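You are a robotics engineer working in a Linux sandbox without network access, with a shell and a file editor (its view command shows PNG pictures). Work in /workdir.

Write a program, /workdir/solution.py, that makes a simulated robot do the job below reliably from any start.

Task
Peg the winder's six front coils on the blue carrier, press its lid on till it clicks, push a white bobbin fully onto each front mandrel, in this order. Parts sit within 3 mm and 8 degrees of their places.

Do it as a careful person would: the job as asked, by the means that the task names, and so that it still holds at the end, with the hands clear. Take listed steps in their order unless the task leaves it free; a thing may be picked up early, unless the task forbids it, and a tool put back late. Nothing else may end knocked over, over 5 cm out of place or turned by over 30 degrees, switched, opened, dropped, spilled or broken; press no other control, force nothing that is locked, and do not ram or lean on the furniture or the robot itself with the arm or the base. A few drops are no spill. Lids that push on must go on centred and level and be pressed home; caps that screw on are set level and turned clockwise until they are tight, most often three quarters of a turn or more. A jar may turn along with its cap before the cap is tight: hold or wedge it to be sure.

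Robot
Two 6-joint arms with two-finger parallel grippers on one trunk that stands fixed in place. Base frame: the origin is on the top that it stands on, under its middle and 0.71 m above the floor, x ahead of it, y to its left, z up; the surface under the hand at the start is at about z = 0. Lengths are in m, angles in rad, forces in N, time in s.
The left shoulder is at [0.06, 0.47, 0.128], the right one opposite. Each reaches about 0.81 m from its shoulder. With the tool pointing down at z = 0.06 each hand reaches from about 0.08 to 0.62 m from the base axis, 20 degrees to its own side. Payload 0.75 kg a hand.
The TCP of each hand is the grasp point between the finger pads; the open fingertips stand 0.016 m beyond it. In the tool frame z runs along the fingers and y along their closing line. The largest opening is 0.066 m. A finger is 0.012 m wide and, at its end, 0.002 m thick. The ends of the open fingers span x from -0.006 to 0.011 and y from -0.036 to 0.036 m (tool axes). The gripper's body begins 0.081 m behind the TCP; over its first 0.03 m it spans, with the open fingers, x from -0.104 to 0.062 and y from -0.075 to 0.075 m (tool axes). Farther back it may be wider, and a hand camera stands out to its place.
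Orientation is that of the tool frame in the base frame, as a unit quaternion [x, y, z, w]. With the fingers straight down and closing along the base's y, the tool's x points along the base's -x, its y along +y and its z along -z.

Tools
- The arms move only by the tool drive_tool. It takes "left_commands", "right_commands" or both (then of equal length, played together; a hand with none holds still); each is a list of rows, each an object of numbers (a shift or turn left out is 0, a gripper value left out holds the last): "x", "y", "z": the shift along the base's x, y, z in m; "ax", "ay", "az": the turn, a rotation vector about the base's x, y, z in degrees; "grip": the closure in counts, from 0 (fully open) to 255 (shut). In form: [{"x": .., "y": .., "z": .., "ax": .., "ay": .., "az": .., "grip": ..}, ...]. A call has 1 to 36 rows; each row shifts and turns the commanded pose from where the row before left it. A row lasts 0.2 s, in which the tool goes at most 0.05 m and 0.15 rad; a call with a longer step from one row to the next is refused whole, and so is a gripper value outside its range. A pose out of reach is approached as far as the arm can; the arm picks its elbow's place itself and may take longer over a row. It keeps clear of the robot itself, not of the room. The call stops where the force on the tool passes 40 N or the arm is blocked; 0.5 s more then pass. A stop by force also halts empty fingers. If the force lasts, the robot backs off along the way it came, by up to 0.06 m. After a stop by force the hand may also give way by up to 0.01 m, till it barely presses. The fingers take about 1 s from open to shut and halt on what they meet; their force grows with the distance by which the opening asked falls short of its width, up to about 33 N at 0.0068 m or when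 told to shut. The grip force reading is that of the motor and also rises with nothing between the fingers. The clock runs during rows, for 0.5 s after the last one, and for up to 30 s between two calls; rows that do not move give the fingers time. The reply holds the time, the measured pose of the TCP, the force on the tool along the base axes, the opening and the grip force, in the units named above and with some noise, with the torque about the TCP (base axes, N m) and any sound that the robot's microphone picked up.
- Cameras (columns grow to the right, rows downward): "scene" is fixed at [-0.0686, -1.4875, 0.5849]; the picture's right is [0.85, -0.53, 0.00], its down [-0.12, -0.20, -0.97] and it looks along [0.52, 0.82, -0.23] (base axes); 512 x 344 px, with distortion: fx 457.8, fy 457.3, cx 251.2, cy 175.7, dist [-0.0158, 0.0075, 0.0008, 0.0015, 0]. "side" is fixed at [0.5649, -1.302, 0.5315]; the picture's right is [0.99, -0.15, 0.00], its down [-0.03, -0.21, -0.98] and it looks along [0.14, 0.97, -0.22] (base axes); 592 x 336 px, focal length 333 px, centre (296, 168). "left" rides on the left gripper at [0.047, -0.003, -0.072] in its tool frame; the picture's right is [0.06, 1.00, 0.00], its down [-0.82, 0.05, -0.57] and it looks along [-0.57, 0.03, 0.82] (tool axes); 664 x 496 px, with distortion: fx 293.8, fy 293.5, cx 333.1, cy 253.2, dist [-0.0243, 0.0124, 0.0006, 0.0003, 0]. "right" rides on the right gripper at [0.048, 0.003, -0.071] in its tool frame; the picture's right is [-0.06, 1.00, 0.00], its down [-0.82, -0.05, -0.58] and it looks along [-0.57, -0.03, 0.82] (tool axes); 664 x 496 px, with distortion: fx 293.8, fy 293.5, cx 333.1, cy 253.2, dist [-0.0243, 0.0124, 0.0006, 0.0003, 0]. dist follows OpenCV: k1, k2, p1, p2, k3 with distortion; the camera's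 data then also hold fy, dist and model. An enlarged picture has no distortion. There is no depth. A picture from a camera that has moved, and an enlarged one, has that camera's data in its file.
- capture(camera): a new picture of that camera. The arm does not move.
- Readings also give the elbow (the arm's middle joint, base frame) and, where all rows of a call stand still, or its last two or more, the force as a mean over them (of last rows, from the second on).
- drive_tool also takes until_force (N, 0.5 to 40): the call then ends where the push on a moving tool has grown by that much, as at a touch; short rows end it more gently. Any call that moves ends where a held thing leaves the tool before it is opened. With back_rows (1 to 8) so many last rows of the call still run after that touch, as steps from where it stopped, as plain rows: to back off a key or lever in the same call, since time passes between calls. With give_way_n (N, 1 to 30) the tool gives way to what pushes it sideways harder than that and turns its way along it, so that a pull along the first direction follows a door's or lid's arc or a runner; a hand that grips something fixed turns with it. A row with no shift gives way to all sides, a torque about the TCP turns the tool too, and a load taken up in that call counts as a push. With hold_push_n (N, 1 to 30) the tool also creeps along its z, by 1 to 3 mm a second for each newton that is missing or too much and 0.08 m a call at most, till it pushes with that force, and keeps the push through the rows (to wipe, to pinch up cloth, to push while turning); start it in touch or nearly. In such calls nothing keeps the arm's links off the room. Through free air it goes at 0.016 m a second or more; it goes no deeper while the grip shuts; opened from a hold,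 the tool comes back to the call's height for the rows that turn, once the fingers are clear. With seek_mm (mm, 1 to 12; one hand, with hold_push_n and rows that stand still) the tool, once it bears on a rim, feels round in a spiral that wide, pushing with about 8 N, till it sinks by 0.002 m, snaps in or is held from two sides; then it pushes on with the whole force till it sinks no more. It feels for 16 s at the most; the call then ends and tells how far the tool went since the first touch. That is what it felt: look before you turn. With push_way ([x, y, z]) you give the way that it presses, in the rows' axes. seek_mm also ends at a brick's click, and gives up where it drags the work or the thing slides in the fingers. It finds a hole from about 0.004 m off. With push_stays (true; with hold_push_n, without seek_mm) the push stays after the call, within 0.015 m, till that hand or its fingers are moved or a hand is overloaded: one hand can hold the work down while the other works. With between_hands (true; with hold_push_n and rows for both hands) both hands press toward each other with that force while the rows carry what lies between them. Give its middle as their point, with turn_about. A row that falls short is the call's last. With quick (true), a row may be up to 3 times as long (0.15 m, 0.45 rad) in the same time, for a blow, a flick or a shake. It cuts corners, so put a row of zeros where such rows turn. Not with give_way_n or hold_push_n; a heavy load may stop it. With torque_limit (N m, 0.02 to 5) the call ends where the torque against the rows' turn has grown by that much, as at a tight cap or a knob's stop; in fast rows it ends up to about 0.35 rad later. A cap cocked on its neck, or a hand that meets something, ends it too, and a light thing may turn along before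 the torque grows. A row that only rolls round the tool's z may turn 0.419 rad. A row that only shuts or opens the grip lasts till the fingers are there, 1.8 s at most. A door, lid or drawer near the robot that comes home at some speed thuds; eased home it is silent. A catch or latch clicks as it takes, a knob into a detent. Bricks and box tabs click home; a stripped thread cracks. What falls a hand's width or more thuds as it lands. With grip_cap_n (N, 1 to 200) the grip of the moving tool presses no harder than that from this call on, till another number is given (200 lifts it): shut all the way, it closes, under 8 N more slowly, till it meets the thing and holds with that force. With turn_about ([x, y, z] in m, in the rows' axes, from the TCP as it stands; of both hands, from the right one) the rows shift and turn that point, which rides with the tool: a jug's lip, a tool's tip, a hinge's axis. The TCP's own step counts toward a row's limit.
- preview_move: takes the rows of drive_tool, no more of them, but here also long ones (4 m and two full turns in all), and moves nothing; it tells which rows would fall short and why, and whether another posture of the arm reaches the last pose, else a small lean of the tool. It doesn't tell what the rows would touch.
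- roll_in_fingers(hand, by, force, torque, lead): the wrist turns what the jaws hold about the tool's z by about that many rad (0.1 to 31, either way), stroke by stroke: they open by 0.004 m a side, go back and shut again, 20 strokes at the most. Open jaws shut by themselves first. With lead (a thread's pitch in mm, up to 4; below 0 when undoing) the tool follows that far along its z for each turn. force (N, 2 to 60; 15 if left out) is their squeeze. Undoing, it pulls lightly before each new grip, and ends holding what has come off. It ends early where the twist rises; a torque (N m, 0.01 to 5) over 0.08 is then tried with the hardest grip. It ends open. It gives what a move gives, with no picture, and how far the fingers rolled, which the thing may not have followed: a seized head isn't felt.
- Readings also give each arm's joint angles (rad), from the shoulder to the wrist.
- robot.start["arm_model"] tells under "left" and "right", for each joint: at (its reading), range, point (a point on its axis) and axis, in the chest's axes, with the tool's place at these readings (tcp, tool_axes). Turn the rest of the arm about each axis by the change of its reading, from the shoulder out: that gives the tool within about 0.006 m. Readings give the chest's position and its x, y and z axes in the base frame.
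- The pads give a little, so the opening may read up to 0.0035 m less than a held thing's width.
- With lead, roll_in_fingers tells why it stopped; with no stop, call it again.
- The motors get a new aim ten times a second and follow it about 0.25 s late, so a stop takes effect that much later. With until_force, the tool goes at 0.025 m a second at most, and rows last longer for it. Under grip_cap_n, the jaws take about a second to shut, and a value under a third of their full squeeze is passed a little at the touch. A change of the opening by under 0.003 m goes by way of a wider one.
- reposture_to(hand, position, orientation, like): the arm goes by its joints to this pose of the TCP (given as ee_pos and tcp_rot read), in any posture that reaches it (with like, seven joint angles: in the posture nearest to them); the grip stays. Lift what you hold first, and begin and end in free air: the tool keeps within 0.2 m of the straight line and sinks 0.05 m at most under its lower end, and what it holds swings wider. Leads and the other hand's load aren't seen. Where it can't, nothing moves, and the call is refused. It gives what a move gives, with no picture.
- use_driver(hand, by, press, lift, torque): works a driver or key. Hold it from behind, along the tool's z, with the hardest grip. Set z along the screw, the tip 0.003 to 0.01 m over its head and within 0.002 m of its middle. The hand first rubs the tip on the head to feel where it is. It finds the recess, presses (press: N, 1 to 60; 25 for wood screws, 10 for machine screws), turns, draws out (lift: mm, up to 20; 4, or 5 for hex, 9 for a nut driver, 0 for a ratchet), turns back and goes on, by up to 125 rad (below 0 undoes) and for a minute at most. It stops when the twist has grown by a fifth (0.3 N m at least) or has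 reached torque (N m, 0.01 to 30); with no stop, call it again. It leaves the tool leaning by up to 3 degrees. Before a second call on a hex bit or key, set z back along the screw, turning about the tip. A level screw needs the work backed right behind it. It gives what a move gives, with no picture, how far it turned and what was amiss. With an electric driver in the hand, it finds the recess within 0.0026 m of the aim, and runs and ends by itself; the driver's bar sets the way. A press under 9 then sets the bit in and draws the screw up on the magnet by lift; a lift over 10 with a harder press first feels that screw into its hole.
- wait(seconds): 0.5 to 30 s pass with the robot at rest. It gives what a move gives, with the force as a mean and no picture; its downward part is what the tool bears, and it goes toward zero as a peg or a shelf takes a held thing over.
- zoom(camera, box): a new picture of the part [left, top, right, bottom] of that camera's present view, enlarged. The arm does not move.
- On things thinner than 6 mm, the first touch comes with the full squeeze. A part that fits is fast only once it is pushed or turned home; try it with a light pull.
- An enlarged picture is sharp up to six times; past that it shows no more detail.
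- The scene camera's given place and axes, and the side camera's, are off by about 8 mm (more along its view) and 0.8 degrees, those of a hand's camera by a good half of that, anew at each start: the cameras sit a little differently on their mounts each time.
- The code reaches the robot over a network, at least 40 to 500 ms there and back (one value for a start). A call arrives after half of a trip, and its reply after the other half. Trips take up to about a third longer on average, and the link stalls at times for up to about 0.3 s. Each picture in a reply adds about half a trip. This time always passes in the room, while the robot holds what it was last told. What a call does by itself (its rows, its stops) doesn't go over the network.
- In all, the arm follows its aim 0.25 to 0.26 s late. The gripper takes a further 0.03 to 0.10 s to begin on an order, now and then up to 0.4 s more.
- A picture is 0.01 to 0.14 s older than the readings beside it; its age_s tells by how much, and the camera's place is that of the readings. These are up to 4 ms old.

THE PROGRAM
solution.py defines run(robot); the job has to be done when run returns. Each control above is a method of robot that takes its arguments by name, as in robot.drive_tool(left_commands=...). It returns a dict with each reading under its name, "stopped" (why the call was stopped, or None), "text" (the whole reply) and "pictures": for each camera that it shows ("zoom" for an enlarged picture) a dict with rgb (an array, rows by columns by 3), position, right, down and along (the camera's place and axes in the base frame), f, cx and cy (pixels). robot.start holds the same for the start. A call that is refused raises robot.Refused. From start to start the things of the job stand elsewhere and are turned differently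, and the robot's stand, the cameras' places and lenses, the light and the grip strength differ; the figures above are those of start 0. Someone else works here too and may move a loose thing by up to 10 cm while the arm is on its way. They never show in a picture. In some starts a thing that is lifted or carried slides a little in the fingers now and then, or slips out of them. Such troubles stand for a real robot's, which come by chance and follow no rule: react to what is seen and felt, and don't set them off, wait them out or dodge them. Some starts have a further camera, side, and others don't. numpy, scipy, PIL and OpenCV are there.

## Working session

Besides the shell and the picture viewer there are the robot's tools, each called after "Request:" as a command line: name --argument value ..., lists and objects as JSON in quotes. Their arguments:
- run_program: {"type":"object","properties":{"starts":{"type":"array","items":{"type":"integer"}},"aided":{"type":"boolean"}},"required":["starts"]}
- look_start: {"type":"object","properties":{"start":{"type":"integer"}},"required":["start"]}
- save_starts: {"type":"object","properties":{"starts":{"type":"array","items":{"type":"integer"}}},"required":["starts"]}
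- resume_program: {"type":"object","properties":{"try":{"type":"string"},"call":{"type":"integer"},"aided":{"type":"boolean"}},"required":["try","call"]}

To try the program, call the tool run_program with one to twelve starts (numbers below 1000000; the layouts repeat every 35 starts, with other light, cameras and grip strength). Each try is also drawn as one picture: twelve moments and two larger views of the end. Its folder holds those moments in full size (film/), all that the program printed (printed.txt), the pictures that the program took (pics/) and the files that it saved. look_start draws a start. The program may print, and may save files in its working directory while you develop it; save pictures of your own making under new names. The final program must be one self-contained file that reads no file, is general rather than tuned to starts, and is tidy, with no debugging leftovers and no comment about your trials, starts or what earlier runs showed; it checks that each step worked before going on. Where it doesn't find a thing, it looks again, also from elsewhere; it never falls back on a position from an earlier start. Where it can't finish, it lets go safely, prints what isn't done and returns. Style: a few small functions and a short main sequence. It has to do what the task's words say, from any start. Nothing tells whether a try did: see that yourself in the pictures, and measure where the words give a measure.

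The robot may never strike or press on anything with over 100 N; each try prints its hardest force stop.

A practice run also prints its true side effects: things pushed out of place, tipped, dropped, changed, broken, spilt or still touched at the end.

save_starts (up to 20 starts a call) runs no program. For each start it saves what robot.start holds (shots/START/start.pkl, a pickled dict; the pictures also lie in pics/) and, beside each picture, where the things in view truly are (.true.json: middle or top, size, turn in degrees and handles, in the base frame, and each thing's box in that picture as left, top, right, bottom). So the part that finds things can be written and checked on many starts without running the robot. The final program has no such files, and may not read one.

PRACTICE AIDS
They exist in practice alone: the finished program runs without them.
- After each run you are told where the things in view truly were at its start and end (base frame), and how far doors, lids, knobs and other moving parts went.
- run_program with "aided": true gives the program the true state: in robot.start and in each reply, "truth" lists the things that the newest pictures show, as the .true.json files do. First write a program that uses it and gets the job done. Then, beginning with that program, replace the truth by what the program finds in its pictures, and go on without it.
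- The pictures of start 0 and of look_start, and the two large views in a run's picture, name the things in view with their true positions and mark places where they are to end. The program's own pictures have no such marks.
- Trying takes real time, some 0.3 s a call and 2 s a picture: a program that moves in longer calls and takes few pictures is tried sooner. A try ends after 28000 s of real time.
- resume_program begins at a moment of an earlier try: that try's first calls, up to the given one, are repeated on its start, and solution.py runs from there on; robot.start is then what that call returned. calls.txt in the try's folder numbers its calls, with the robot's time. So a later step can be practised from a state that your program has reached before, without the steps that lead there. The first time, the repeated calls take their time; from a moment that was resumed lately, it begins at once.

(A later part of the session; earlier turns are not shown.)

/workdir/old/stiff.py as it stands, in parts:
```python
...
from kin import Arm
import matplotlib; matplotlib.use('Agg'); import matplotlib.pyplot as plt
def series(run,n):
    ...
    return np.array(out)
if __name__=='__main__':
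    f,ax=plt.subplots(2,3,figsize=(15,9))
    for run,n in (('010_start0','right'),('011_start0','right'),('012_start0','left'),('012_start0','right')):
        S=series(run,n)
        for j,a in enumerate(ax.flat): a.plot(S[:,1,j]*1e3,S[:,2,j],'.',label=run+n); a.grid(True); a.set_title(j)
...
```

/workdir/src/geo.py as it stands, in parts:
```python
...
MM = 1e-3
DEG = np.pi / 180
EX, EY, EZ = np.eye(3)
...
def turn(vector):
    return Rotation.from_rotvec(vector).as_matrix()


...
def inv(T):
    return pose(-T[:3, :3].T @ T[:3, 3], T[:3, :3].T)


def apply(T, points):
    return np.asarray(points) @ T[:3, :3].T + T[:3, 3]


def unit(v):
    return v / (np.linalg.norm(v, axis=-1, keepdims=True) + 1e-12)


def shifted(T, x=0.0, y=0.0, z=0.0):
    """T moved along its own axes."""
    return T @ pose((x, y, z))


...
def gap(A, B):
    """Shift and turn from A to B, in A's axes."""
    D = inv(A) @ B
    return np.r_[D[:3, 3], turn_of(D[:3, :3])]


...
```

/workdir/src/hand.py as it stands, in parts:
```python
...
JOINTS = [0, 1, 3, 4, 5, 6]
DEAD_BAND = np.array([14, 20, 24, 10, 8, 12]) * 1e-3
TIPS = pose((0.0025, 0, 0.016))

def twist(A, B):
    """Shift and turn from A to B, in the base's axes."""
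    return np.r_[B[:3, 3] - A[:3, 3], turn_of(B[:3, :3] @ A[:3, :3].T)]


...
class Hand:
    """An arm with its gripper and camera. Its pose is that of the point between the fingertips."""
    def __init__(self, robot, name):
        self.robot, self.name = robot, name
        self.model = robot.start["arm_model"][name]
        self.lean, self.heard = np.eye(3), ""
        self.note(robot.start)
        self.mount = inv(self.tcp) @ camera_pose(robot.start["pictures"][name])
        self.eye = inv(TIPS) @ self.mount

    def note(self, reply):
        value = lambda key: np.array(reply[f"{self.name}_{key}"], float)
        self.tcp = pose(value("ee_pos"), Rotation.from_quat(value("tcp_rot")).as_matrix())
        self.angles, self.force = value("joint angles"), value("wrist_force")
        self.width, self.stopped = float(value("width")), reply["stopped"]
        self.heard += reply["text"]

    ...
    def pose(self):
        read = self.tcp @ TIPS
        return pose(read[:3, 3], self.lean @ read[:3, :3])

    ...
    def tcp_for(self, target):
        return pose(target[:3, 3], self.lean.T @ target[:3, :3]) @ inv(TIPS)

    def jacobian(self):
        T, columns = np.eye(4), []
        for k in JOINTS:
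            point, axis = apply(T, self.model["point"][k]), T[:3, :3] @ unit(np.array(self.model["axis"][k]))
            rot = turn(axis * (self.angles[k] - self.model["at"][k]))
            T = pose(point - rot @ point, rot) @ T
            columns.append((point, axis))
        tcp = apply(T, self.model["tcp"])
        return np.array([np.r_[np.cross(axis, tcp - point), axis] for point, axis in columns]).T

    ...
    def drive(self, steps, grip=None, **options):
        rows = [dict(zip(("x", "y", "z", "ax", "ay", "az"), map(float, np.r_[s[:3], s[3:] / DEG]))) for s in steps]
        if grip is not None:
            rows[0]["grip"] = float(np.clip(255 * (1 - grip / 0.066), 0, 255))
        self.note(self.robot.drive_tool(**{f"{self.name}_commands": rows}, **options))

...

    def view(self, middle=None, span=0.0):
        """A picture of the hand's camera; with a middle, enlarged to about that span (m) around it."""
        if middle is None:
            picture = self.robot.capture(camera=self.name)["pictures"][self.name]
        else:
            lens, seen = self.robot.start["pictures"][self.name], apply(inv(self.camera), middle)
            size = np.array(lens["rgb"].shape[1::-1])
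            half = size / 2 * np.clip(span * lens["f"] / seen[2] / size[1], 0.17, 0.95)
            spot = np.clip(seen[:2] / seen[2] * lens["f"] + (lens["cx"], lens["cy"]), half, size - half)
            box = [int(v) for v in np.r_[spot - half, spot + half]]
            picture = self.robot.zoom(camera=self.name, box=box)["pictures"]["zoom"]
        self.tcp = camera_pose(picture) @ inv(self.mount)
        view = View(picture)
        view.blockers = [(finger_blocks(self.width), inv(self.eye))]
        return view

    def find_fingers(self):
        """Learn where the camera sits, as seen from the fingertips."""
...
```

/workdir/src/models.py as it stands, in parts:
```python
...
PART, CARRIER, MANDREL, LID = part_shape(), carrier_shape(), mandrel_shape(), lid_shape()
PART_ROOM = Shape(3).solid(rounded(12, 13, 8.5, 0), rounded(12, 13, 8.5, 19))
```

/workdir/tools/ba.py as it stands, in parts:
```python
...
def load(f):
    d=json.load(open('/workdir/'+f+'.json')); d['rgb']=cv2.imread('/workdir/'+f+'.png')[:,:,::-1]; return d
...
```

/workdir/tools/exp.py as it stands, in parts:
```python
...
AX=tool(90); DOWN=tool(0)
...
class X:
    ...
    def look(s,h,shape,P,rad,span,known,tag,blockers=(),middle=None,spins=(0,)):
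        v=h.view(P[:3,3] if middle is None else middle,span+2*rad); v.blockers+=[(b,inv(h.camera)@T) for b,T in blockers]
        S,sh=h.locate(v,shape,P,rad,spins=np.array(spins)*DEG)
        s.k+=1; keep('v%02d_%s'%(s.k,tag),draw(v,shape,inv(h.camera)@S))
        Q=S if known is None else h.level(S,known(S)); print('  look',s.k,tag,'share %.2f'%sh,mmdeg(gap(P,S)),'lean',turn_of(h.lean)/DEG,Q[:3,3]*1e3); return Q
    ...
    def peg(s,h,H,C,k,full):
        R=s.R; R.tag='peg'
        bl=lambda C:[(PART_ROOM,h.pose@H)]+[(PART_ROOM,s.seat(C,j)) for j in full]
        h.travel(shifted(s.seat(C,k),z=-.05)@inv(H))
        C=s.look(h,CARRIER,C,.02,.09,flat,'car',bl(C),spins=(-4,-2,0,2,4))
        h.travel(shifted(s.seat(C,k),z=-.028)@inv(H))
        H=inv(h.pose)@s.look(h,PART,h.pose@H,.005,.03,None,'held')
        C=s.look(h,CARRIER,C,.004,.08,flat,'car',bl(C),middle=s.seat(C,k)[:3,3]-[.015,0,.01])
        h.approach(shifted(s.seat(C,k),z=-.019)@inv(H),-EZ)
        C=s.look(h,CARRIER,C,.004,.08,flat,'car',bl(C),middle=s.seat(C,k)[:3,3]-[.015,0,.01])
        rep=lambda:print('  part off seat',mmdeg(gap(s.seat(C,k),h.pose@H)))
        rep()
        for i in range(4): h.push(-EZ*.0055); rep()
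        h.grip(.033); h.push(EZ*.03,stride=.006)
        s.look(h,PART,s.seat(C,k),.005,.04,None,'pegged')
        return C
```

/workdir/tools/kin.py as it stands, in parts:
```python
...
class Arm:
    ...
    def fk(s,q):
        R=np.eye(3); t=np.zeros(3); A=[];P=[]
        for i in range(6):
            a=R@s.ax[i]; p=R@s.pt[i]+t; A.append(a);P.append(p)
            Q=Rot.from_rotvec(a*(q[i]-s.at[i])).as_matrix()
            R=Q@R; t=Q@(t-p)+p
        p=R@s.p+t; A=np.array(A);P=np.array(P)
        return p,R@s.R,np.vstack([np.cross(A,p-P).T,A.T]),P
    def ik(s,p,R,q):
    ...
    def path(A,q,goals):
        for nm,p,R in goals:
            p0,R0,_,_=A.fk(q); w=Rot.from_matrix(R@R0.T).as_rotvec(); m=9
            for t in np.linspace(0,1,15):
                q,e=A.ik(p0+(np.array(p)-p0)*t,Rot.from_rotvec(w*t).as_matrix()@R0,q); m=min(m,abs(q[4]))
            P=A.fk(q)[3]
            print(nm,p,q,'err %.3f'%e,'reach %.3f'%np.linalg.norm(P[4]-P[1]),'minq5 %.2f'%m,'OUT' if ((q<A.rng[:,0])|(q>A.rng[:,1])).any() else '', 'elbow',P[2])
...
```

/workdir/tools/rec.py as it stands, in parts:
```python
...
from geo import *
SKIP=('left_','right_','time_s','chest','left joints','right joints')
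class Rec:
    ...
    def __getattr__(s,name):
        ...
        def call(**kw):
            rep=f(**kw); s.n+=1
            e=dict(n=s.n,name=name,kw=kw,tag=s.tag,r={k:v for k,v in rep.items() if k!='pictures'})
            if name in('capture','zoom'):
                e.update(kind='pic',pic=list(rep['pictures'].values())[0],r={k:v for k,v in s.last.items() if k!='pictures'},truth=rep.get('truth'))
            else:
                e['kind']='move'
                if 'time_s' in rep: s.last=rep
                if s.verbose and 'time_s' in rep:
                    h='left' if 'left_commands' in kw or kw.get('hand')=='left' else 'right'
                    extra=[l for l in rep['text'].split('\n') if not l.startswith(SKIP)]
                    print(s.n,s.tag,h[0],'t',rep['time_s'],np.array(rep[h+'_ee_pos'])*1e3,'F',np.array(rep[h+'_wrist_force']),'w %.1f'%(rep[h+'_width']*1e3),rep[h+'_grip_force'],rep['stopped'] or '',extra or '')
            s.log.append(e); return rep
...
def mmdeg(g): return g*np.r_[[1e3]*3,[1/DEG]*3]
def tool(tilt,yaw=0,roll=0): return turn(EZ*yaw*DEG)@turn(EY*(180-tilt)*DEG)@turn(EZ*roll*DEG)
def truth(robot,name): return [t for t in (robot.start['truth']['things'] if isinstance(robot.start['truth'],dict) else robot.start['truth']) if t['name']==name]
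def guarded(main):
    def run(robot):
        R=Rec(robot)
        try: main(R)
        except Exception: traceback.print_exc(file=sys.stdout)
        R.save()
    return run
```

View /tmp/a.png

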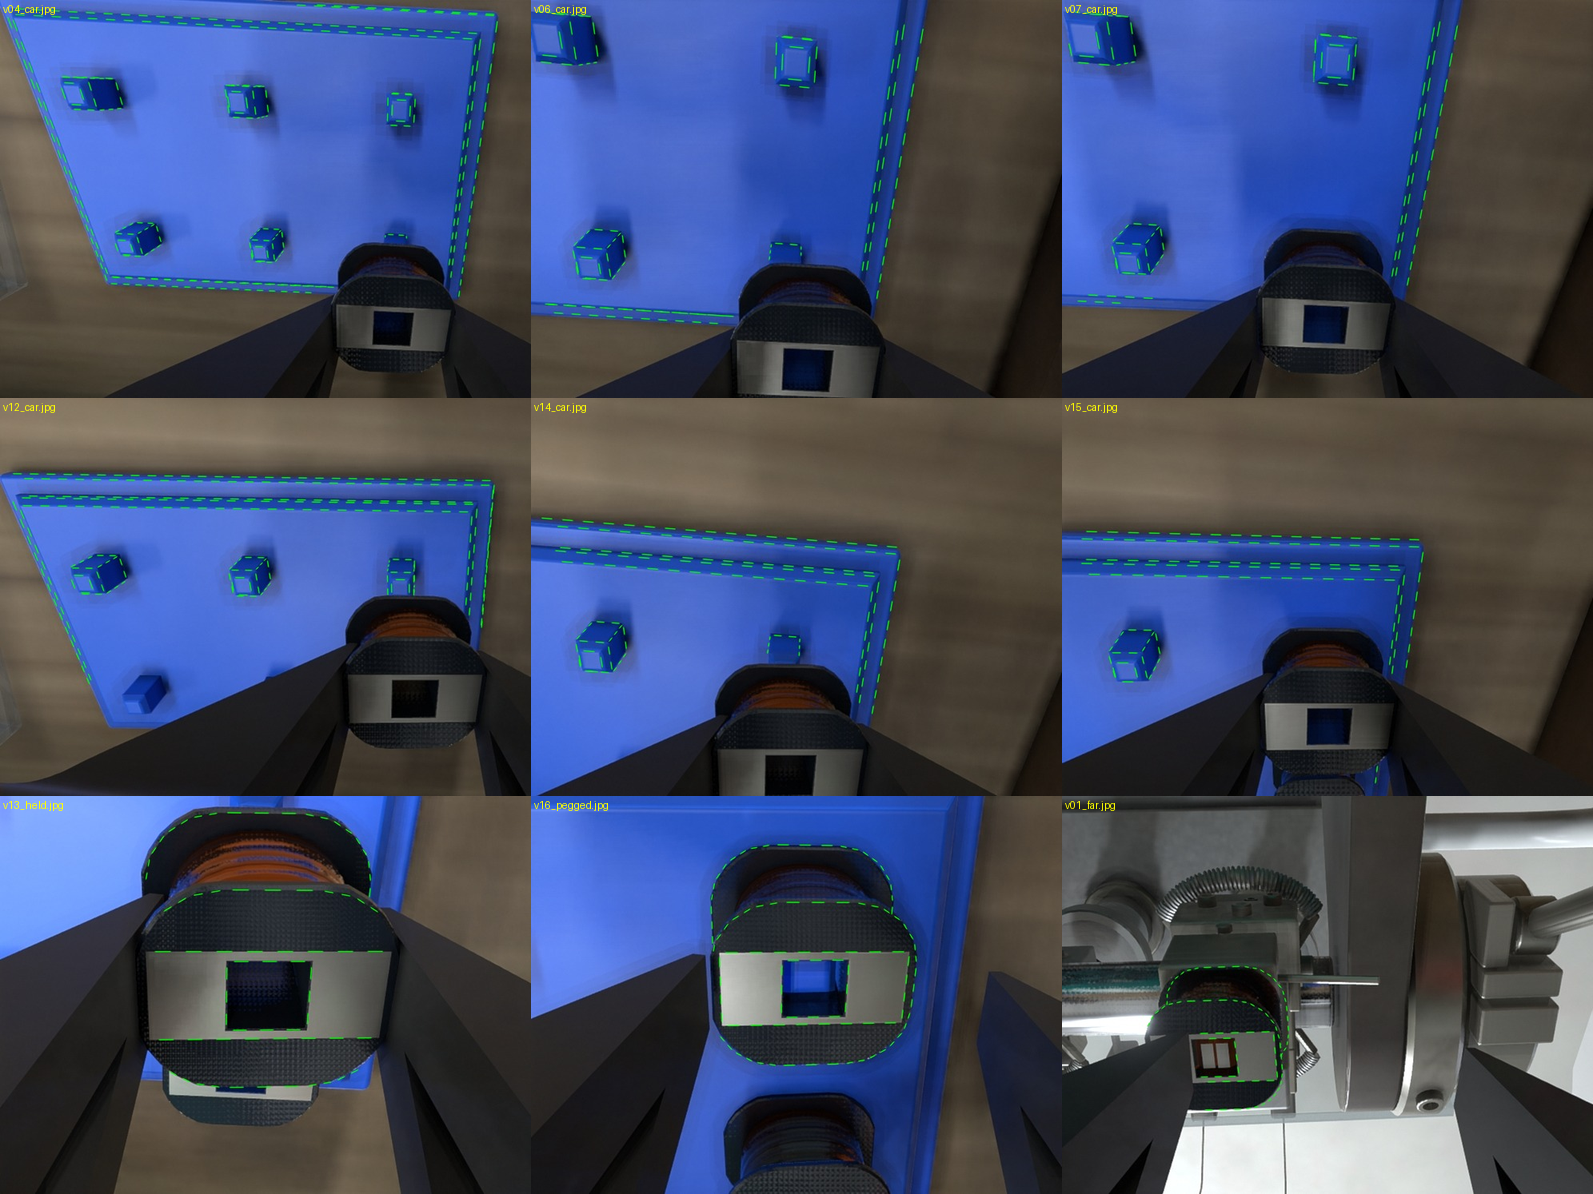

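```bash
cd /workdir; cat > tools/plot.py <<'E'
import cv2,numpy as np
COL=[(0,0,255),(0,160,0),(255,0,0),(0,160,255),(200,0,200),(160,160,0),(0,0,0),(120,120,120)]
def panel(series,title='',w=520,h=400):
    im=np.full((h,w,3),255,np.uint8); X=np.concatenate([s[0] for s in series]); Y=np.concatenate([s[1] for s in series])
    x0,x1,y0,y1=X.min(),X.max()+1e-9,Y.min(),Y.max()+1e-9
    f=lambda x,y:(int(45+(x-x0)/(x1-x0)*(w-60)),int(h-25-(y-y0)/(y1-y0)*(h-45)))
    def ticks(a,b):
        s=10**np.floor(np.log10((b-a)/3)); s*=min([k for k in (1,2,5,10) if (b-a)/(s*k)<9]); return np.arange(np.ceil(a/s),np.floor(b/s)+1)*s
    for t in ticks(x0,x1): cv2.line(im,f(t,y0),f(t,y1),(220,)*3); cv2.putText(im,'%.3g'%t,(f(t,y0)[0]-10,h-8),0,.38,(0,0,0))
    for t in ticks(y0,y1): cv2.line(im,f(x0,t),f(x1,t),(220,)*3); cv2.putText(im,'%.3g'%t,(2,f(x0,t)[1]+4),0,.38,(0,0,0))
    for k,s in enumerate(series):
        for x,y in zip(*s): cv2.circle(im,f(x,y),2,COL[k%8],-1,cv2.LINE_AA)
    cv2.putText(im,str(title),(50,14),0,.5,(0,0,0)); return im
def grid(ps,cols=3,out='/tmp/b.png'):
    while len(ps)%cols: ps.append(ps[0]*0+255)
    cv2.imwrite(out,np.vstack([np.hstack(ps[i:i+cols]) for i in range(0,len(ps),cols)]))
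E
python - <<'E'
s=open('/workdir/old/stiff.py').read()
s=s.replace("import matplotlib; matplotlib.use('Agg'); import matplotlib.pyplot as plt","from plot import *")
s=s[:s.index("if __name__")]+'''if __name__=='__main__':
    SS=[series(*a) for a in (('010_start0','right'),('011_start0','right'),('012_start0','left'),('012_start0','right'))]
    grid([panel([(S[:,1,j]*1e3,S[:,2,j]) for S in SS],j) for j in range(6)])
'''
open('/workdir/old/stiff.py','w').write(s)
E
python old/stiff.py
```

```text
(no output)
```

View /tmp/b.png

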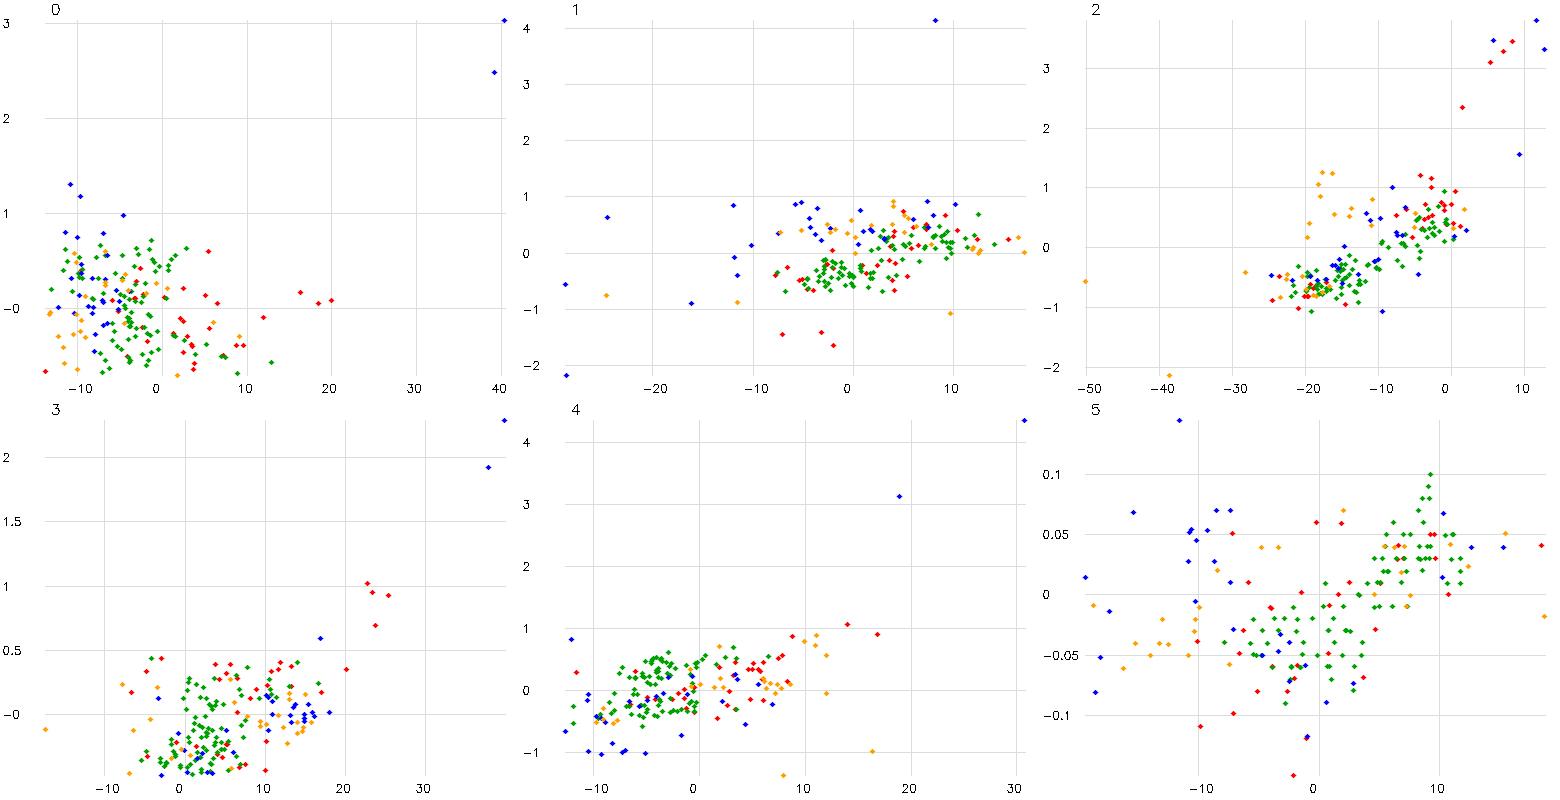

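```bash
cd /workdir && cat > solution.py <<'E'
import sys; sys.path.insert(0,'/workdir/tools')
from exp import *
def main(R):
    R.verbose=False; rng=np.random.default_rng(1)
    X0=min(t['centre'][0] for t in truth(R,'wound coil'))
    for name,s in (('right',1),('left',-1)):
        h=Hand(R,name); cmd=h.tcp.copy()
        def go(*Ts):
            nonlocal cmd
            steps=[]
            for T in Ts:
                way=twist(cmd,T); n=int(max(np.linalg.norm(way[:3])/.035,np.linalg.norm(way[3:])/.13))+1; steps+=[way/n]*n; cmd=T
            h.drive(steps)
        M=lambda y:pose([X0-.085,y*s,.227],AX); D=lambda x,y,z=.13:pose([x,y*s,z],DOWN)
        R.tag='-'; go(pose([.25,-.3*s,.3],tool(45)))
        Ps=[M(y) for y in ((-.426,-.326,-.226,-.126,-.026,.05) if s>0 else (-.124,-.024,.05))]
        Ps+=[D(.2,0),D(.2,-.06),D(.21,-.15)]+([D(.2,-.3),D(.2,-.44),D(.22,-.38)] if s>0 else [])
        for P in Ps:
            R.tag='-'; go(P)
            for k in range(2):
                sg=rng.choice([-1,1],6); w=h.jacobian()@(sg*np.array([.03,.04,.035,.03,.03,.04]))
                if np.linalg.norm(w[:3])>.045: sg[2]*=-1; w=h.jacobian()@(sg*np.array([.03,.04,.035,.03,.03,.04]))
                for d in (1,-1):
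                    R.tag='b'+''.join('+' if v>0 else '-' for v in -d*sg)
                    Q=pose(P[:3,3]+d*w[:3],turn(d*w[3:])@P[:3,:3]); Q2=pose(P[:3,3]+d*w[:3]/2,turn(d*w[3:]/2)@P[:3,:3])
                    go(Q,Q,Q2,P)
        R.tag='-'; go(D(.2,-.38,.3))
run=guarded(main)
E
```

```text
(no output)
```

Request:
run_program --starts '[0,1,2,3]' --aided true

```text
start 0: the program ran to its end; ended at 155 s after 94 calls; force stops 0; side effects: none; picture: runs/013_start0/film.png
truly, at the start (base frame, m): blue coil carrier middle [0.235, 0.048, 0.013], turned -88.0 degrees; wound coil middle [0.398, 0.074, 0.227], turned -90.0 degrees; wound coil middle [0.398, -0.026, 0.227], turned -90.0 degrees; wound coil middle [0.398, -0.126, 0.227], turned -90.0 degrees; wound coil middle [0.398, -0.226, 0.227], turned -90.0 degrees; wound coil middle [0.398, -0.326, 0.227], turned -90.0 degrees; wound coil middle [0.398, -0.426, 0.227], turned -90.0 degrees; clear carrier lid middle [0.233, -0.118, 0.024], turned -101.0 degrees; wound coil middle [0.635, 0.074, 0.297], turned -90.0 degrees; wound coil middle [0.635, -0.026, 0.297], turned -90.0 degrees; wound coil middle [0.635, -0.126, 0.297], turned -90.0 degrees; wound coil middle [0.635, -0.226, 0.297], turned -90.0 degrees; wound coil middle [0.635, -0.326, 0.297], turned -90.0 degrees; wound coil middle [0.635, -0.426, 0.297], turned -90.0 degrees; white bobbin middle [0.26, -0.381, 0.019], turned -91.0 degrees; white bobbin middle [0.259, -0.425, 0.019], turned -91.0 degrees
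truly, at the end (base frame, m): blue coil carrier middle [0.235, 0.048, 0.013], turned -88.0 degrees; wound coil middle [0.398, 0.074, 0.227], turned -90.0 degrees; wound coil middle [0.398, -0.026, 0.227], turned -90.0 degrees; wound coil middle [0.398, -0.126, 0.227], turned -90.0 degrees; wound coil middle [0.398, -0.226, 0.227], turned -90.0 degrees; wound coil middle [0.398, -0.326, 0.227], turned -90.0 degrees; wound coil middle [0.398, -0.426, 0.227], turned -90.0 degrees; clear carrier lid middle [0.233, -0.118, 0.024], turned -101.0 degrees; wound coil middle [0.635, 0.074, 0.297], turned -90.0 degrees; wound coil middle [0.635, -0.026, 0.297], turned -90.0 degrees; wound coil middle [0.635, -0.126, 0.297], turned -90.0 degrees; wound coil middle [0.635, -0.226, 0.297], turned -90.0 degrees; wound coil middle [0.635, -0.326, 0.297], turned -90.0 degrees; wound coil middle [0.635, -0.426, 0.297], turned -90.0 degrees; white bobbin middle [0.26, -0.381, 0.019], turned -91.0 degrees; white bobbin middle [0.259, -0.425, 0.019], turned -91.0 degrees

start 1: the program ran to its end; ended at 154 s after 94 calls; force stops 0; side effects: none; picture: runs/013_start1/film.png
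truly, at the start (base frame, m): blue coil carrier middle [0.223, 0.114, 0.013], turned -2.0 degrees; wound coil middle [0.398, 0.124, 0.227], turned -90.0 degrees; wound coil middle [0.398, 0.024, 0.227], turned -90.0 degrees; wound coil middle [0.398, -0.076, 0.227], turned -90.0 degrees; wound coil middle [0.398, -0.176, 0.227], turned -90.0 degrees; wound coil middle [0.398, -0.276, 0.227], turned -90.0 degrees; wound coil middle [0.398, -0.376, 0.227], turned -90.0 degrees; clear carrier lid middle [0.236, -0.074, 0.024], turned -77.0 degrees; wound coil middle [0.635, 0.124, 0.297], turned -90.0 degrees; wound coil middle [0.635, 0.024, 0.297], turned -90.0 degrees; wound coil middle [0.635, -0.076, 0.297], turned -90.0 degrees; wound coil middle [0.635, -0.176, 0.297], turned -90.0 degrees; wound coil middle [0.635, -0.276, 0.297], turned -90.0 degrees; wound coil middle [0.635, -0.376, 0.297], turned -90.0 degrees; white bobbin middle [0.209, -0.362, 0.019], turned -58.0 degrees; white bobbin middle [0.232, -0.4, 0.019], turned -58.0 degrees
truly, at the end (base frame, m): blue coil carrier middle [0.223, 0.114, 0.013], turned -2.0 degrees; wound coil middle [0.398, 0.124, 0.227], turned -90.0 degrees; wound coil middle [0.398, 0.024, 0.227], turned -90.0 degrees; wound coil middle [0.398, -0.076, 0.227], turned -90.0 degrees; wound coil middle [0.398, -0.176, 0.227], turned -90.0 degrees; wound coil middle [0.398, -0.276, 0.227], turned -90.0 degrees; wound coil middle [0.398, -0.376, 0.227], turned -90.0 degrees; clear carrier lid middle [0.236, -0.074, 0.024], turned -77.0 degrees; wound coil middle [0.635, 0.124, 0.297], turned -90.0 degrees; wound coil middle [0.635, 0.024, 0.297], turned -90.0 degrees; wound coil middle [0.635, -0.076, 0.297], turned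 -90.0 degrees; wound coil middle [0.635, -0.176, 0.297], turned -90.0 degrees; wound coil middle [0.635, -0.276, 0.297], turned -90.0 degrees; wound coil middle [0.635, -0.376, 0.297], turned -90.0 degrees; white bobbin middle [0.209, -0.362, 0.019], turned -58.0 degrees; white bobbin middle [0.232, -0.4, 0.019], turned -58.0 degrees

start 2: the program ran to its end; ended at 162 s after 94 calls; force stops 0; side effects: none; picture: runs/013_start2/film.png
truly, at the start (base frame, m): blue coil carrier middle [0.241, 0.098, 0.013], turned -96.0 degrees; wound coil middle [0.448, 0.124, 0.227], turned -90.0 degrees; wound coil middle [0.448, 0.024, 0.227], turned -90.0 degrees; wound coil middle [0.448, -0.076, 0.227], turned -90.0 degrees; wound coil middle [0.448, -0.176, 0.227], turned -90.0 degrees; wound coil middle [0.448, -0.276, 0.227], turned -90.0 degrees; wound coil middle [0.448, -0.376, 0.227], turned -90.0 degrees; clear carrier lid middle [0.296, -0.074, 0.024], turned -115.0 degrees; wound coil middle [0.685, 0.124, 0.297], turned -90.0 degrees; wound coil middle [0.685, 0.024, 0.297], turned -90.0 degrees; wound coil middle [0.685, -0.076, 0.297], turned -90.0 degrees; wound coil middle [0.685, -0.176, 0.297], turned -90.0 degrees; wound coil middle [0.685, -0.276, 0.297], turned -90.0 degrees; wound coil middle [0.685, -0.376, 0.297], turned -90.0 degrees; white bobbin middle [0.295, -0.351, 0.019], turned -105.0 degrees; white bobbin middle [0.284, -0.393, 0.019], turned -105.0 degrees
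truly, at the end (base frame, m): blue coil carrier middle [0.241, 0.098, 0.013], turned -96.0 degrees; wound coil middle [0.448, 0.124, 0.227], turned -90.0 degrees; wound coil middle [0.448, 0.024, 0.227], turned -90.0 degrees; wound coil middle [0.448, -0.076, 0.227], turned -90.0 degrees; wound coil middle [0.448, -0.176, 0.227], turned -90.0 degrees; wound coil middle [0.448, -0.276, 0.227], turned -90.0 degrees; wound coil middle [0.448, -0.376, 0.227], turned -90.0 degrees; clear carrier lid middle [0.296, -0.074, 0.024], turned -115.0 degrees; wound coil middle [0.685, 0.124, 0.297], turned -90.0 degrees; wound coil middle [0.685, 0.024, 0.297], turned -90.0 degrees; wound coil middle [0.685, -0.076, 0.297], turned -90.0 degrees; wound coil middle [0.685, -0.176, 0.297], turned -90.0 degrees; wound coil middle [0.685, -0.276, 0.297], turned -90.0 degrees; wound coil middle [0.685, -0.376, 0.297], turned -90.0 degrees; white bobbin middle [0.295, -0.351, 0.019], turned -105.0 degrees; white bobbin middle [0.284, -0.393, 0.019], turned -105.0 degrees

start 3: the program ran to its end; ended at 153 s after 94 calls; force stops 0; side effects: none; picture: runs/013_start3/film.png
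truly, at the start (base frame, m): blue coil carrier middle [0.25, 0.092, 0.013], turned -78.0 degrees; wound coil middle [0.448, 0.124, 0.227], turned -90.0 degrees; wound coil middle [0.448, 0.024, 0.227], turned -90.0 degrees; wound coil middle [0.448, -0.076, 0.227], turned -90.0 degrees; wound coil middle [0.448, -0.176, 0.227], turned -90.0 degrees; wound coil middle [0.448, -0.276, 0.227], turned -90.0 degrees; wound coil middle [0.448, -0.376, 0.227], turned -90.0 degrees; clear carrier lid middle [0.316, -0.077, 0.024], turned -96.0 degrees; wound coil middle [0.685, 0.124, 0.297], turned -90.0 degrees; wound coil middle [0.685, 0.024, 0.297], turned -90.0 degrees; wound coil middle [0.685, -0.076, 0.297], turned -90.0 degrees; wound coil middle [0.685, -0.176, 0.297], turned -90.0 degrees; wound coil middle [0.685, -0.276, 0.297], turned -90.0 degrees; wound coil middle [0.685, -0.376, 0.297], turned -90.0 degrees; white bobbin middle [0.302, -0.33, 0.019], turned -101.0 degrees; white bobbin middle [0.294, -0.374, 0.019], turned -101.0 degrees
truly, at the end (base frame, m): blue coil carrier middle [0.25, 0.092, 0.013], turned -78.0 degrees; wound coil middle [0.448, 0.124, 0.227], turned -90.0 degrees; wound coil middle [0.448, 0.024, 0.227], turned -90.0 degrees; wound coil middle [0.448, -0.076, 0.227], turned -90.0 degrees; wound coil middle [0.448, -0.176, 0.227], turned -90.0 degrees; wound coil middle [0.448, -0.276, 0.227], turned -90.0 degrees; wound coil middle [0.448, -0.376, 0.227], turned -90.0 degrees; clear carrier lid middle [0.316, -0.077, 0.024], turned -96.0 degrees; wound coil middle [0.685, 0.124, 0.297], turned -90.0 degrees; wound coil middle [0.685, 0.024, 0.297], turned -90.0 degrees; wound coil middle [0.685, -0.076, 0.297], turned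 -90.0 degrees; wound coil middle [0.685, -0.176, 0.297], turned -90.0 degrees; wound coil middle [0.685, -0.276, 0.297], turned -90.0 degrees; wound coil middle [0.685, -0.376, 0.297], turned -90.0 degrees; white bobbin middle [0.302, -0.33, 0.019], turned -101.0 degrees; white bobbin middle [0.294, -0.374, 0.019], turned -101.0 degrees
```

```bash
cd /workdir && cat > old/band.py <<'E'
import sys; sys.path.insert(0,'/workdir/tools')
from rec import *
from hand import *
from kin import Arm
from plot import *
rows=[]
for st in range(4):
  D=pickle.load(open(f'/workdir/runs/013_start{st}/log.pkl','rb'))
  for ni,n in enumerate(('right','left')):
    class R: start=D['start']
    h=Hand(R,n); A=Arm(D['start']['arm_model'][n]); cmd=h.tcp.copy(); cur=[]
    for e in D['log']:
        if e['kind']!='move' or n+'_commands' not in e['kw']: continue
        for r in e['kw'][n+'_commands']:
            cmd=pose(cmd[:3,3]+[r.get(k,0) for k in 'xyz'],turn(np.array([r.get(k,0) for k in('ax','ay','az')])*DEG)@cmd[:3,:3])
        h.note(e['r'])
        if 'out of reach' in e['r']['text'] or h.stopped: print(st,n,[l for l in e['r']['text'].split('\n') if not l.startswith(SKIP)],cmd[:3,3]); break
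        if e['tag']=='-': continue
        q=h.angles[JOINTS]; qm=A.ik(h.tcp[:3,3],h.tcp[:3,:3],q)[0]; qc=A.ik(cmd[:3,3],cmd[:3,:3],qm)[0]
        cur.append((np.array([1 if c=='+' else -1 for c in e['tag'][1:]]),qc-qm))
        if len(cur)==4:
            sg=np.array([c[0] for c in cur]); o=np.array([c[1] for c in cur])*1e3
            m=o.mean(0); b=(o*sg).mean(0); res=o-m-b*sg
            P=A.fk(qc)[3]; tcp=cmd[:3,3]
            # gravity levers: elbow, wrist, hand about each joint
            J=A.fk(qc)[2]; ax=J[3:].T; hand=P[4]+(tcp-P[4])*.4
            lev=[[np.cross(ax[j],pt-P[j])[2] for j in range(6)] for pt in (P[2],P[4],hand)]
            rows.append(dict(st=st,arm=ni,q=qc,m=m,b=b,res=res,lev=np.array(lev),tcp=tcp)); cur=[]
pickle.dump(rows,open('/tmp/band.pkl','wb'))
G=lambda k,st:np.array([r[k] for r in rows if r['st']==st])
grid([panel([(G('lev',s)[:,2,j] if j in(1,2,3,4) else G('q',s)[:,j],G(k,s)[:,j]) for s in range(4)],k+str(j),400,300) for k in 'bm' for j in range(6)],cols=4)
print('res sd',np.concatenate([r['res'] for r in rows]).std(0)*2**.5)
for s in range(4):
    for a in (0,1): print(s,a,np.array([r['b'] for r in rows if r['st']==s and r['arm']==a]).mean(0),np.array([r['m'] for r in rows if r['st']==s and r['arm']==a]).mean(0))
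E
python old/band.py
```

```text
res sd [3.2 3.3 3.5 3.3 3.6 4.2]
0 0 [3.6 8.9 8.7 2.5 3.4 6. ] [ -3.8   0.9 -14.3   7.5   0.2  -5.4]
0 1 [ 5.  12.1  8.   4.   3.   7.8] [ -6.6 -11.5 -11.4   9.4  -4.3  -6. ]
1 0 [5.4 9.4 8.5 3.5 2.9 5. ] [ -2.1   5.6 -13.9   4.4   1.4   2.5]
1 1 [ 3.3 12.5  8.5  2.4  3.7  6.4] [ -5.5 -13.   -9.5   9.8  -3.9  -4.6]
2 0 [5.  8.9 7.4 3.3 2.6 5.7] [ -0.6   2.7 -13.5   6.5   2.2  -1.8]
2 1 [ 5.4 12.2  9.9  2.7  1.6  4.9] [ -4.6 -13.  -10.3   9.5  -4.9  -7.6]
3 0 [5.3 9.  9.3 3.5 3.1 5.2] [ -0.1   3.6 -18.3   7.3   4.8  -3.5]
3 1 [ 4.8 11.9  9.7  2.7  1.3  4.1] [ -7.8 -14.1 -10.   10.9  -5.9  -8.3]
```

View /tmp/b.png

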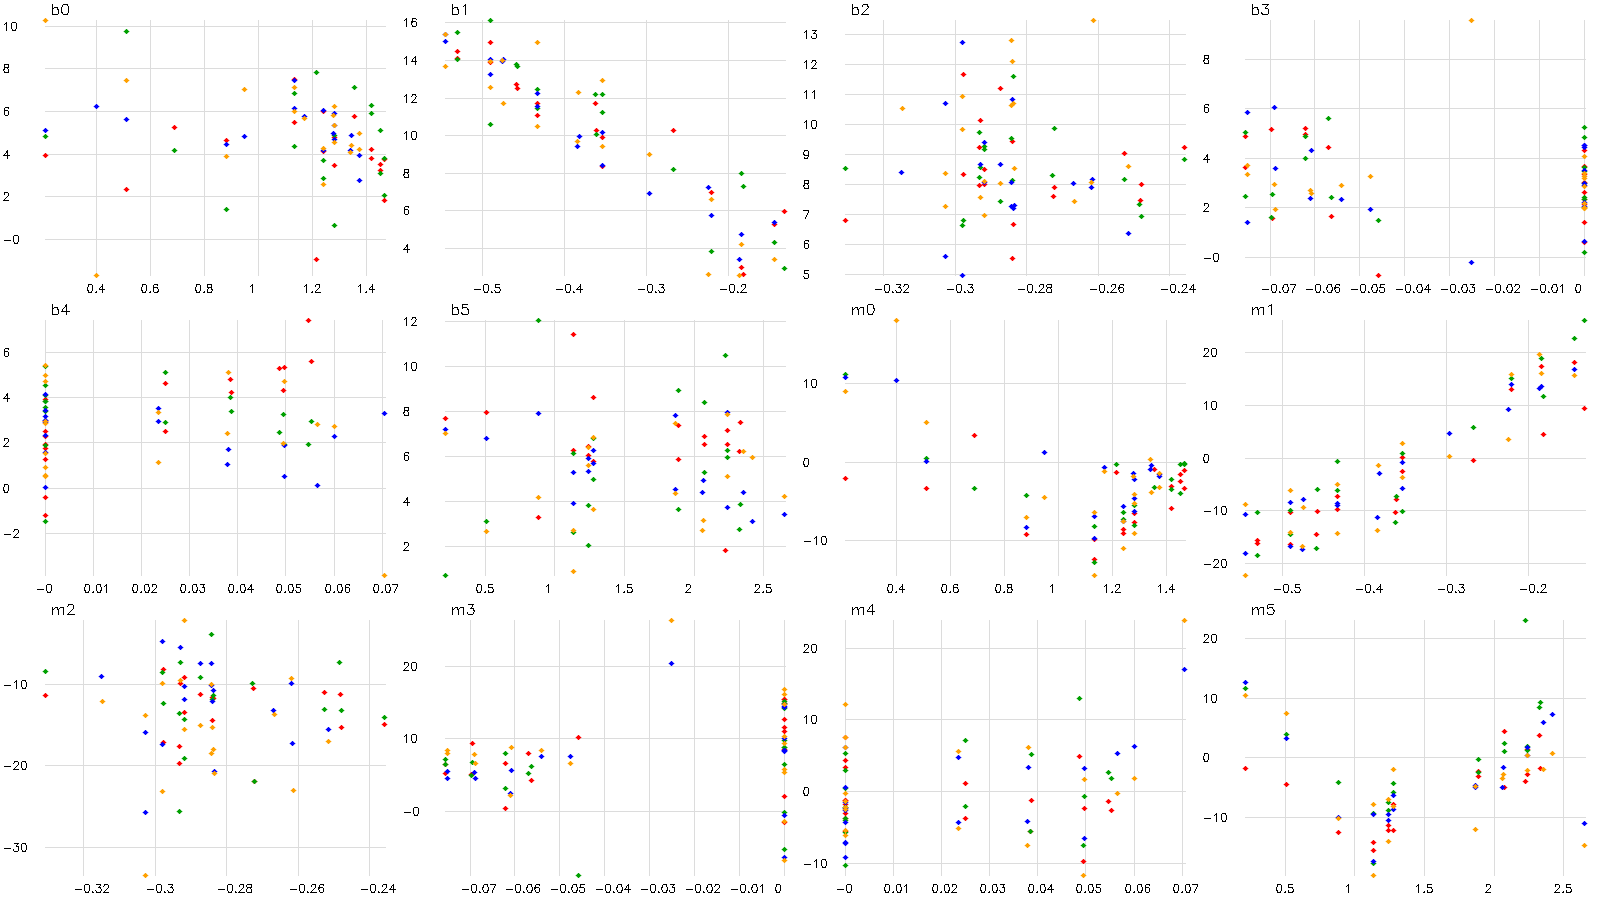

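```bash
cd /workdir && python - <<'E'
s=open('src/hand.py').read()
a=s.index('    def jacobian('); b=s.index('    def view(')
s=s[:a]+'''    def jacobian(self, angles):
        T, axes = np.eye(4), []
        for k, angle in zip(JOINTS, angles):
            point, axis = apply(T, self.model["point"][k]), T[:3, :3] @ unit(np.array(self.model["axis"][k]))
            rot = turn(axis * (angle - self.model["at"][k]))
            T = pose(point - rot @ point, rot) @ T
            axes.append((point, axis))
        tcp = apply(T, self.model["tcp"])
        return np.array([np.r_[np.cross(axis, tcp - point), axis] for point, axis in axes]).T

    def in_joints(self, step, angles):
        J = self.jacobian(angles)
        return np.linalg.solve(J.T @ J + 1e-5 * np.eye(6), J.T @ step)

    def dead_band(self, angles):
        """How far each joint trails its command. The shoulder's friction grows with the arm's reach."""
        J = self.jacobian(angles)
        lever = abs(J[2, 1] - 0.12 * np.cross(J[3:, 1], J[3:, 5])[2])
        return np.array([4.7, 28 * lever, 8.5, 3, 2.7, 5.5]) * 1e-3

    def drive(self, steps, grip=None, **options):
        rows = [dict(zip(("x", "y", "z", "ax", "ay", "az"), map(float, np.r_[s[:3], s[3:] / DEG]))) for s in steps]
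        if grip is not None:
            rows[0]["grip"] = float(np.clip(255 * (1 - grip / 0.066), 0, 255))
        self.note(self.robot.drive_tool(**{f"{self.name}_commands": rows}, **options))
        if self.stopped:
            self.slack = np.zeros(6)

    def grip(self, width, **options):
        self.drive([np.zeros(6)], grip=width, **options)

    def move(self, ways, stride, **options):
        """Straight moves, one after the other. Joints that turn back are led through their dead band."""
        steps, angles = [], self.angles
        for way in ways:
            count = int(max(np.linalg.norm(way[:3]) / stride, np.linalg.norm(way[3:]) / 0.11)) + 1
            for _ in range(count):
                change, band = self.in_joints(way / count, angles), self.dead_band(angles)
                slack = np.clip(self.slack + change * count / 3e-3, -1, 1)
                lead = self.jacobian(angles) @ (band * (slack - self.slack))
                lead /= max(1, np.linalg.norm(lead[:3]) / 0.018, np.linalg.norm(lead[3:]) / 0.038)
                self.slack = self.slack + self.in_joints(lead, angles) / band
                steps.append(way / count + lead)
                angles = angles + change
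        for first in range(0, len(steps), 36):
            self.drive(steps[first:first + 36], **options)
            if self.stopped:
                break

    def travel(self, *targets, stride=0.03, **options):
        stops = [self.tcp] + [self.tcp_for(target) for target in targets]
        self.move([twist(a, b) for a, b in zip(stops, stops[1:])], stride, **options)

    def push(self, way, stride=0.003, **options):
        self.move([np.r_[way, 0, 0, 0]], stride, **options)

    def settle(self, target, within=0.8 * MM, tries=5):
        """Move till the reading is on the target."""
        for k in range(tries):
            miss = twist(self.pose, target)
            if np.linalg.norm(miss[:3]) < within and np.linalg.norm(miss[3:]) < 1.2 * DEG:
                break
            self.travel(target, stride=0.012)

'''+s[b:]
s=s.replace("DEAD_BAND = np.array([14, 20, 24, 10, 8, 12]) * 1e-3\n","")
s=s.replace('self.lean, self.heard = np.eye(3), ""','self.lean, self.slack, self.heard = np.eye(3), np.zeros(6), ""')
s=s.replace('value("joint angles"), value','value("joint angles")[JOINTS], value')
open('src/hand.py','w').write(s)
s=open('tools/rec.py').read()
s=s.replace("SKIP=('left_',","SKIP=('stops so far','stopped in','left_',").replace("rep['stopped'] or ''","(rep['stopped'] or '')[:90]")
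open('tools/rec.py','w').write(s)
E
cat > solution.py <<'E'
import sys; sys.path.insert(0,'/workdir/tools')
from exp import *
K=np.array([50,250,210,78,80,10.])
def main(R):
    x=X(R); h=Hand(R,'right'); l=Hand(R,'left'); mode=int(os.getcwd()[-1])%4
    cs=sorted([t['centre'] for t in truth(R,'wound coil') if t['centre'][0]<.5],key=lambda c:c[1]); X0=cs[0][0]
    for hand,idx in ((l,(5,4)),(h,(2,0))):
      for ci in idx:
        c=np.array(cs[ci]); P=pose(c-EX*.0095,AX); R.tag='go'
        if ci==idx[0]: hand.travel(pose([.27,hand.pose[1,3]*.6+c[1]*.4,.32],tool(45)),shifted(P,z=-.06),grip=.045); print('fingers',hand.find_fingers())
        else: hand.travel(shifted(P,z=-.06),grip=.045)
        kn=lambda S:AX
        P=x.look(hand,PART,P,.03,.04,kn,'far',spins=(-6,-3,0,3,6))
        hand.travel(shifted(P,z=-.012),grip=.035)
        P=x.look(hand,PART,P,.005,.035,kn,'near'); R.tag='settle'
        hand.settle(shifted(P,z=-.004)); R.tag='in'
        hand.travel(shifted(P,z=.011),stride=.004); print('  miss',mmdeg(gap(shifted(P,z=.011),hand.pose)))
        hand.grip(0); H=inv(hand.pose)@P; R.tag='pull'
        def ff(f):
            J=hand.jacobian(hand.angles); return J@((J.T@np.r_[f,0,0,0])/K)
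        if mode==0: hand.push(-EX*.04,stride=.002,give_way_n=2)
        if mode==1: hand.push(-EX*.04,stride=.002,give_way_n=5)
        if mode==2:
            hand.move([ff(-EX*12)],.004)
            for i in range(4): hand.push(-EX*.006)
        if mode==3: hand.drive([np.zeros(6)]*8,hold_push_n=20,push_way=[-1,0,0])
        print('  pulled',mmdeg(gap(P,hand.pose@H)))
        if gap(P,hand.pose@H)[2]>-.016: print('STUCK'); hand.grip(.04); hand.travel(shifted(P,z=-.06)); continue
        hand.travel(shifted(P,x=-.02,z=-.04)@inv(H))
        H=inv(hand.pose)@x.look(hand,PART,hand.pose@H,.005,.03,None,'held')
        M=x.look(hand,MANDREL,P,.004,.035,None,'mandrel',middle=shifted(P,z=.01)[:3,3],blockers=[(PART_ROOM,hand.pose@H)])
        R.tag='hover'; hand.settle(shifted(P,z=-.0185)@inv(H))
        rep=lambda:print('  part off seat',mmdeg(gap(P,hand.pose@H)))
        rep(); R.tag='push'
        hand.push(EX*.008); rep()
        if mode==0: hand.drive([np.zeros(6)]*15,hold_push_n=22,give_way_n=3); rep()
        if mode==1: hand.push(EX*.03,stride=.002,give_way_n=3,until_force=28); rep()
        if mode==2:
            hand.move([ff(EX*12)],.004); rep()
            for i in range(4): hand.push(EX*.004); rep()
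        if mode==3: hand.drive([np.zeros(6)]*15,hold_push_n=22); rep()
        R.tag='leave'; hand.grip(.036); hand.travel(shifted(P,z=-.015))
        x.look(hand,PART,P,.008,.035,None,'on')
        hand.travel(shifted(P,z=-.06))
      hand.travel(pose([.27,.3 if hand is l else -.3,.32],tool(45)))
run=guarded(main)
E
```

```text
(no output)
```

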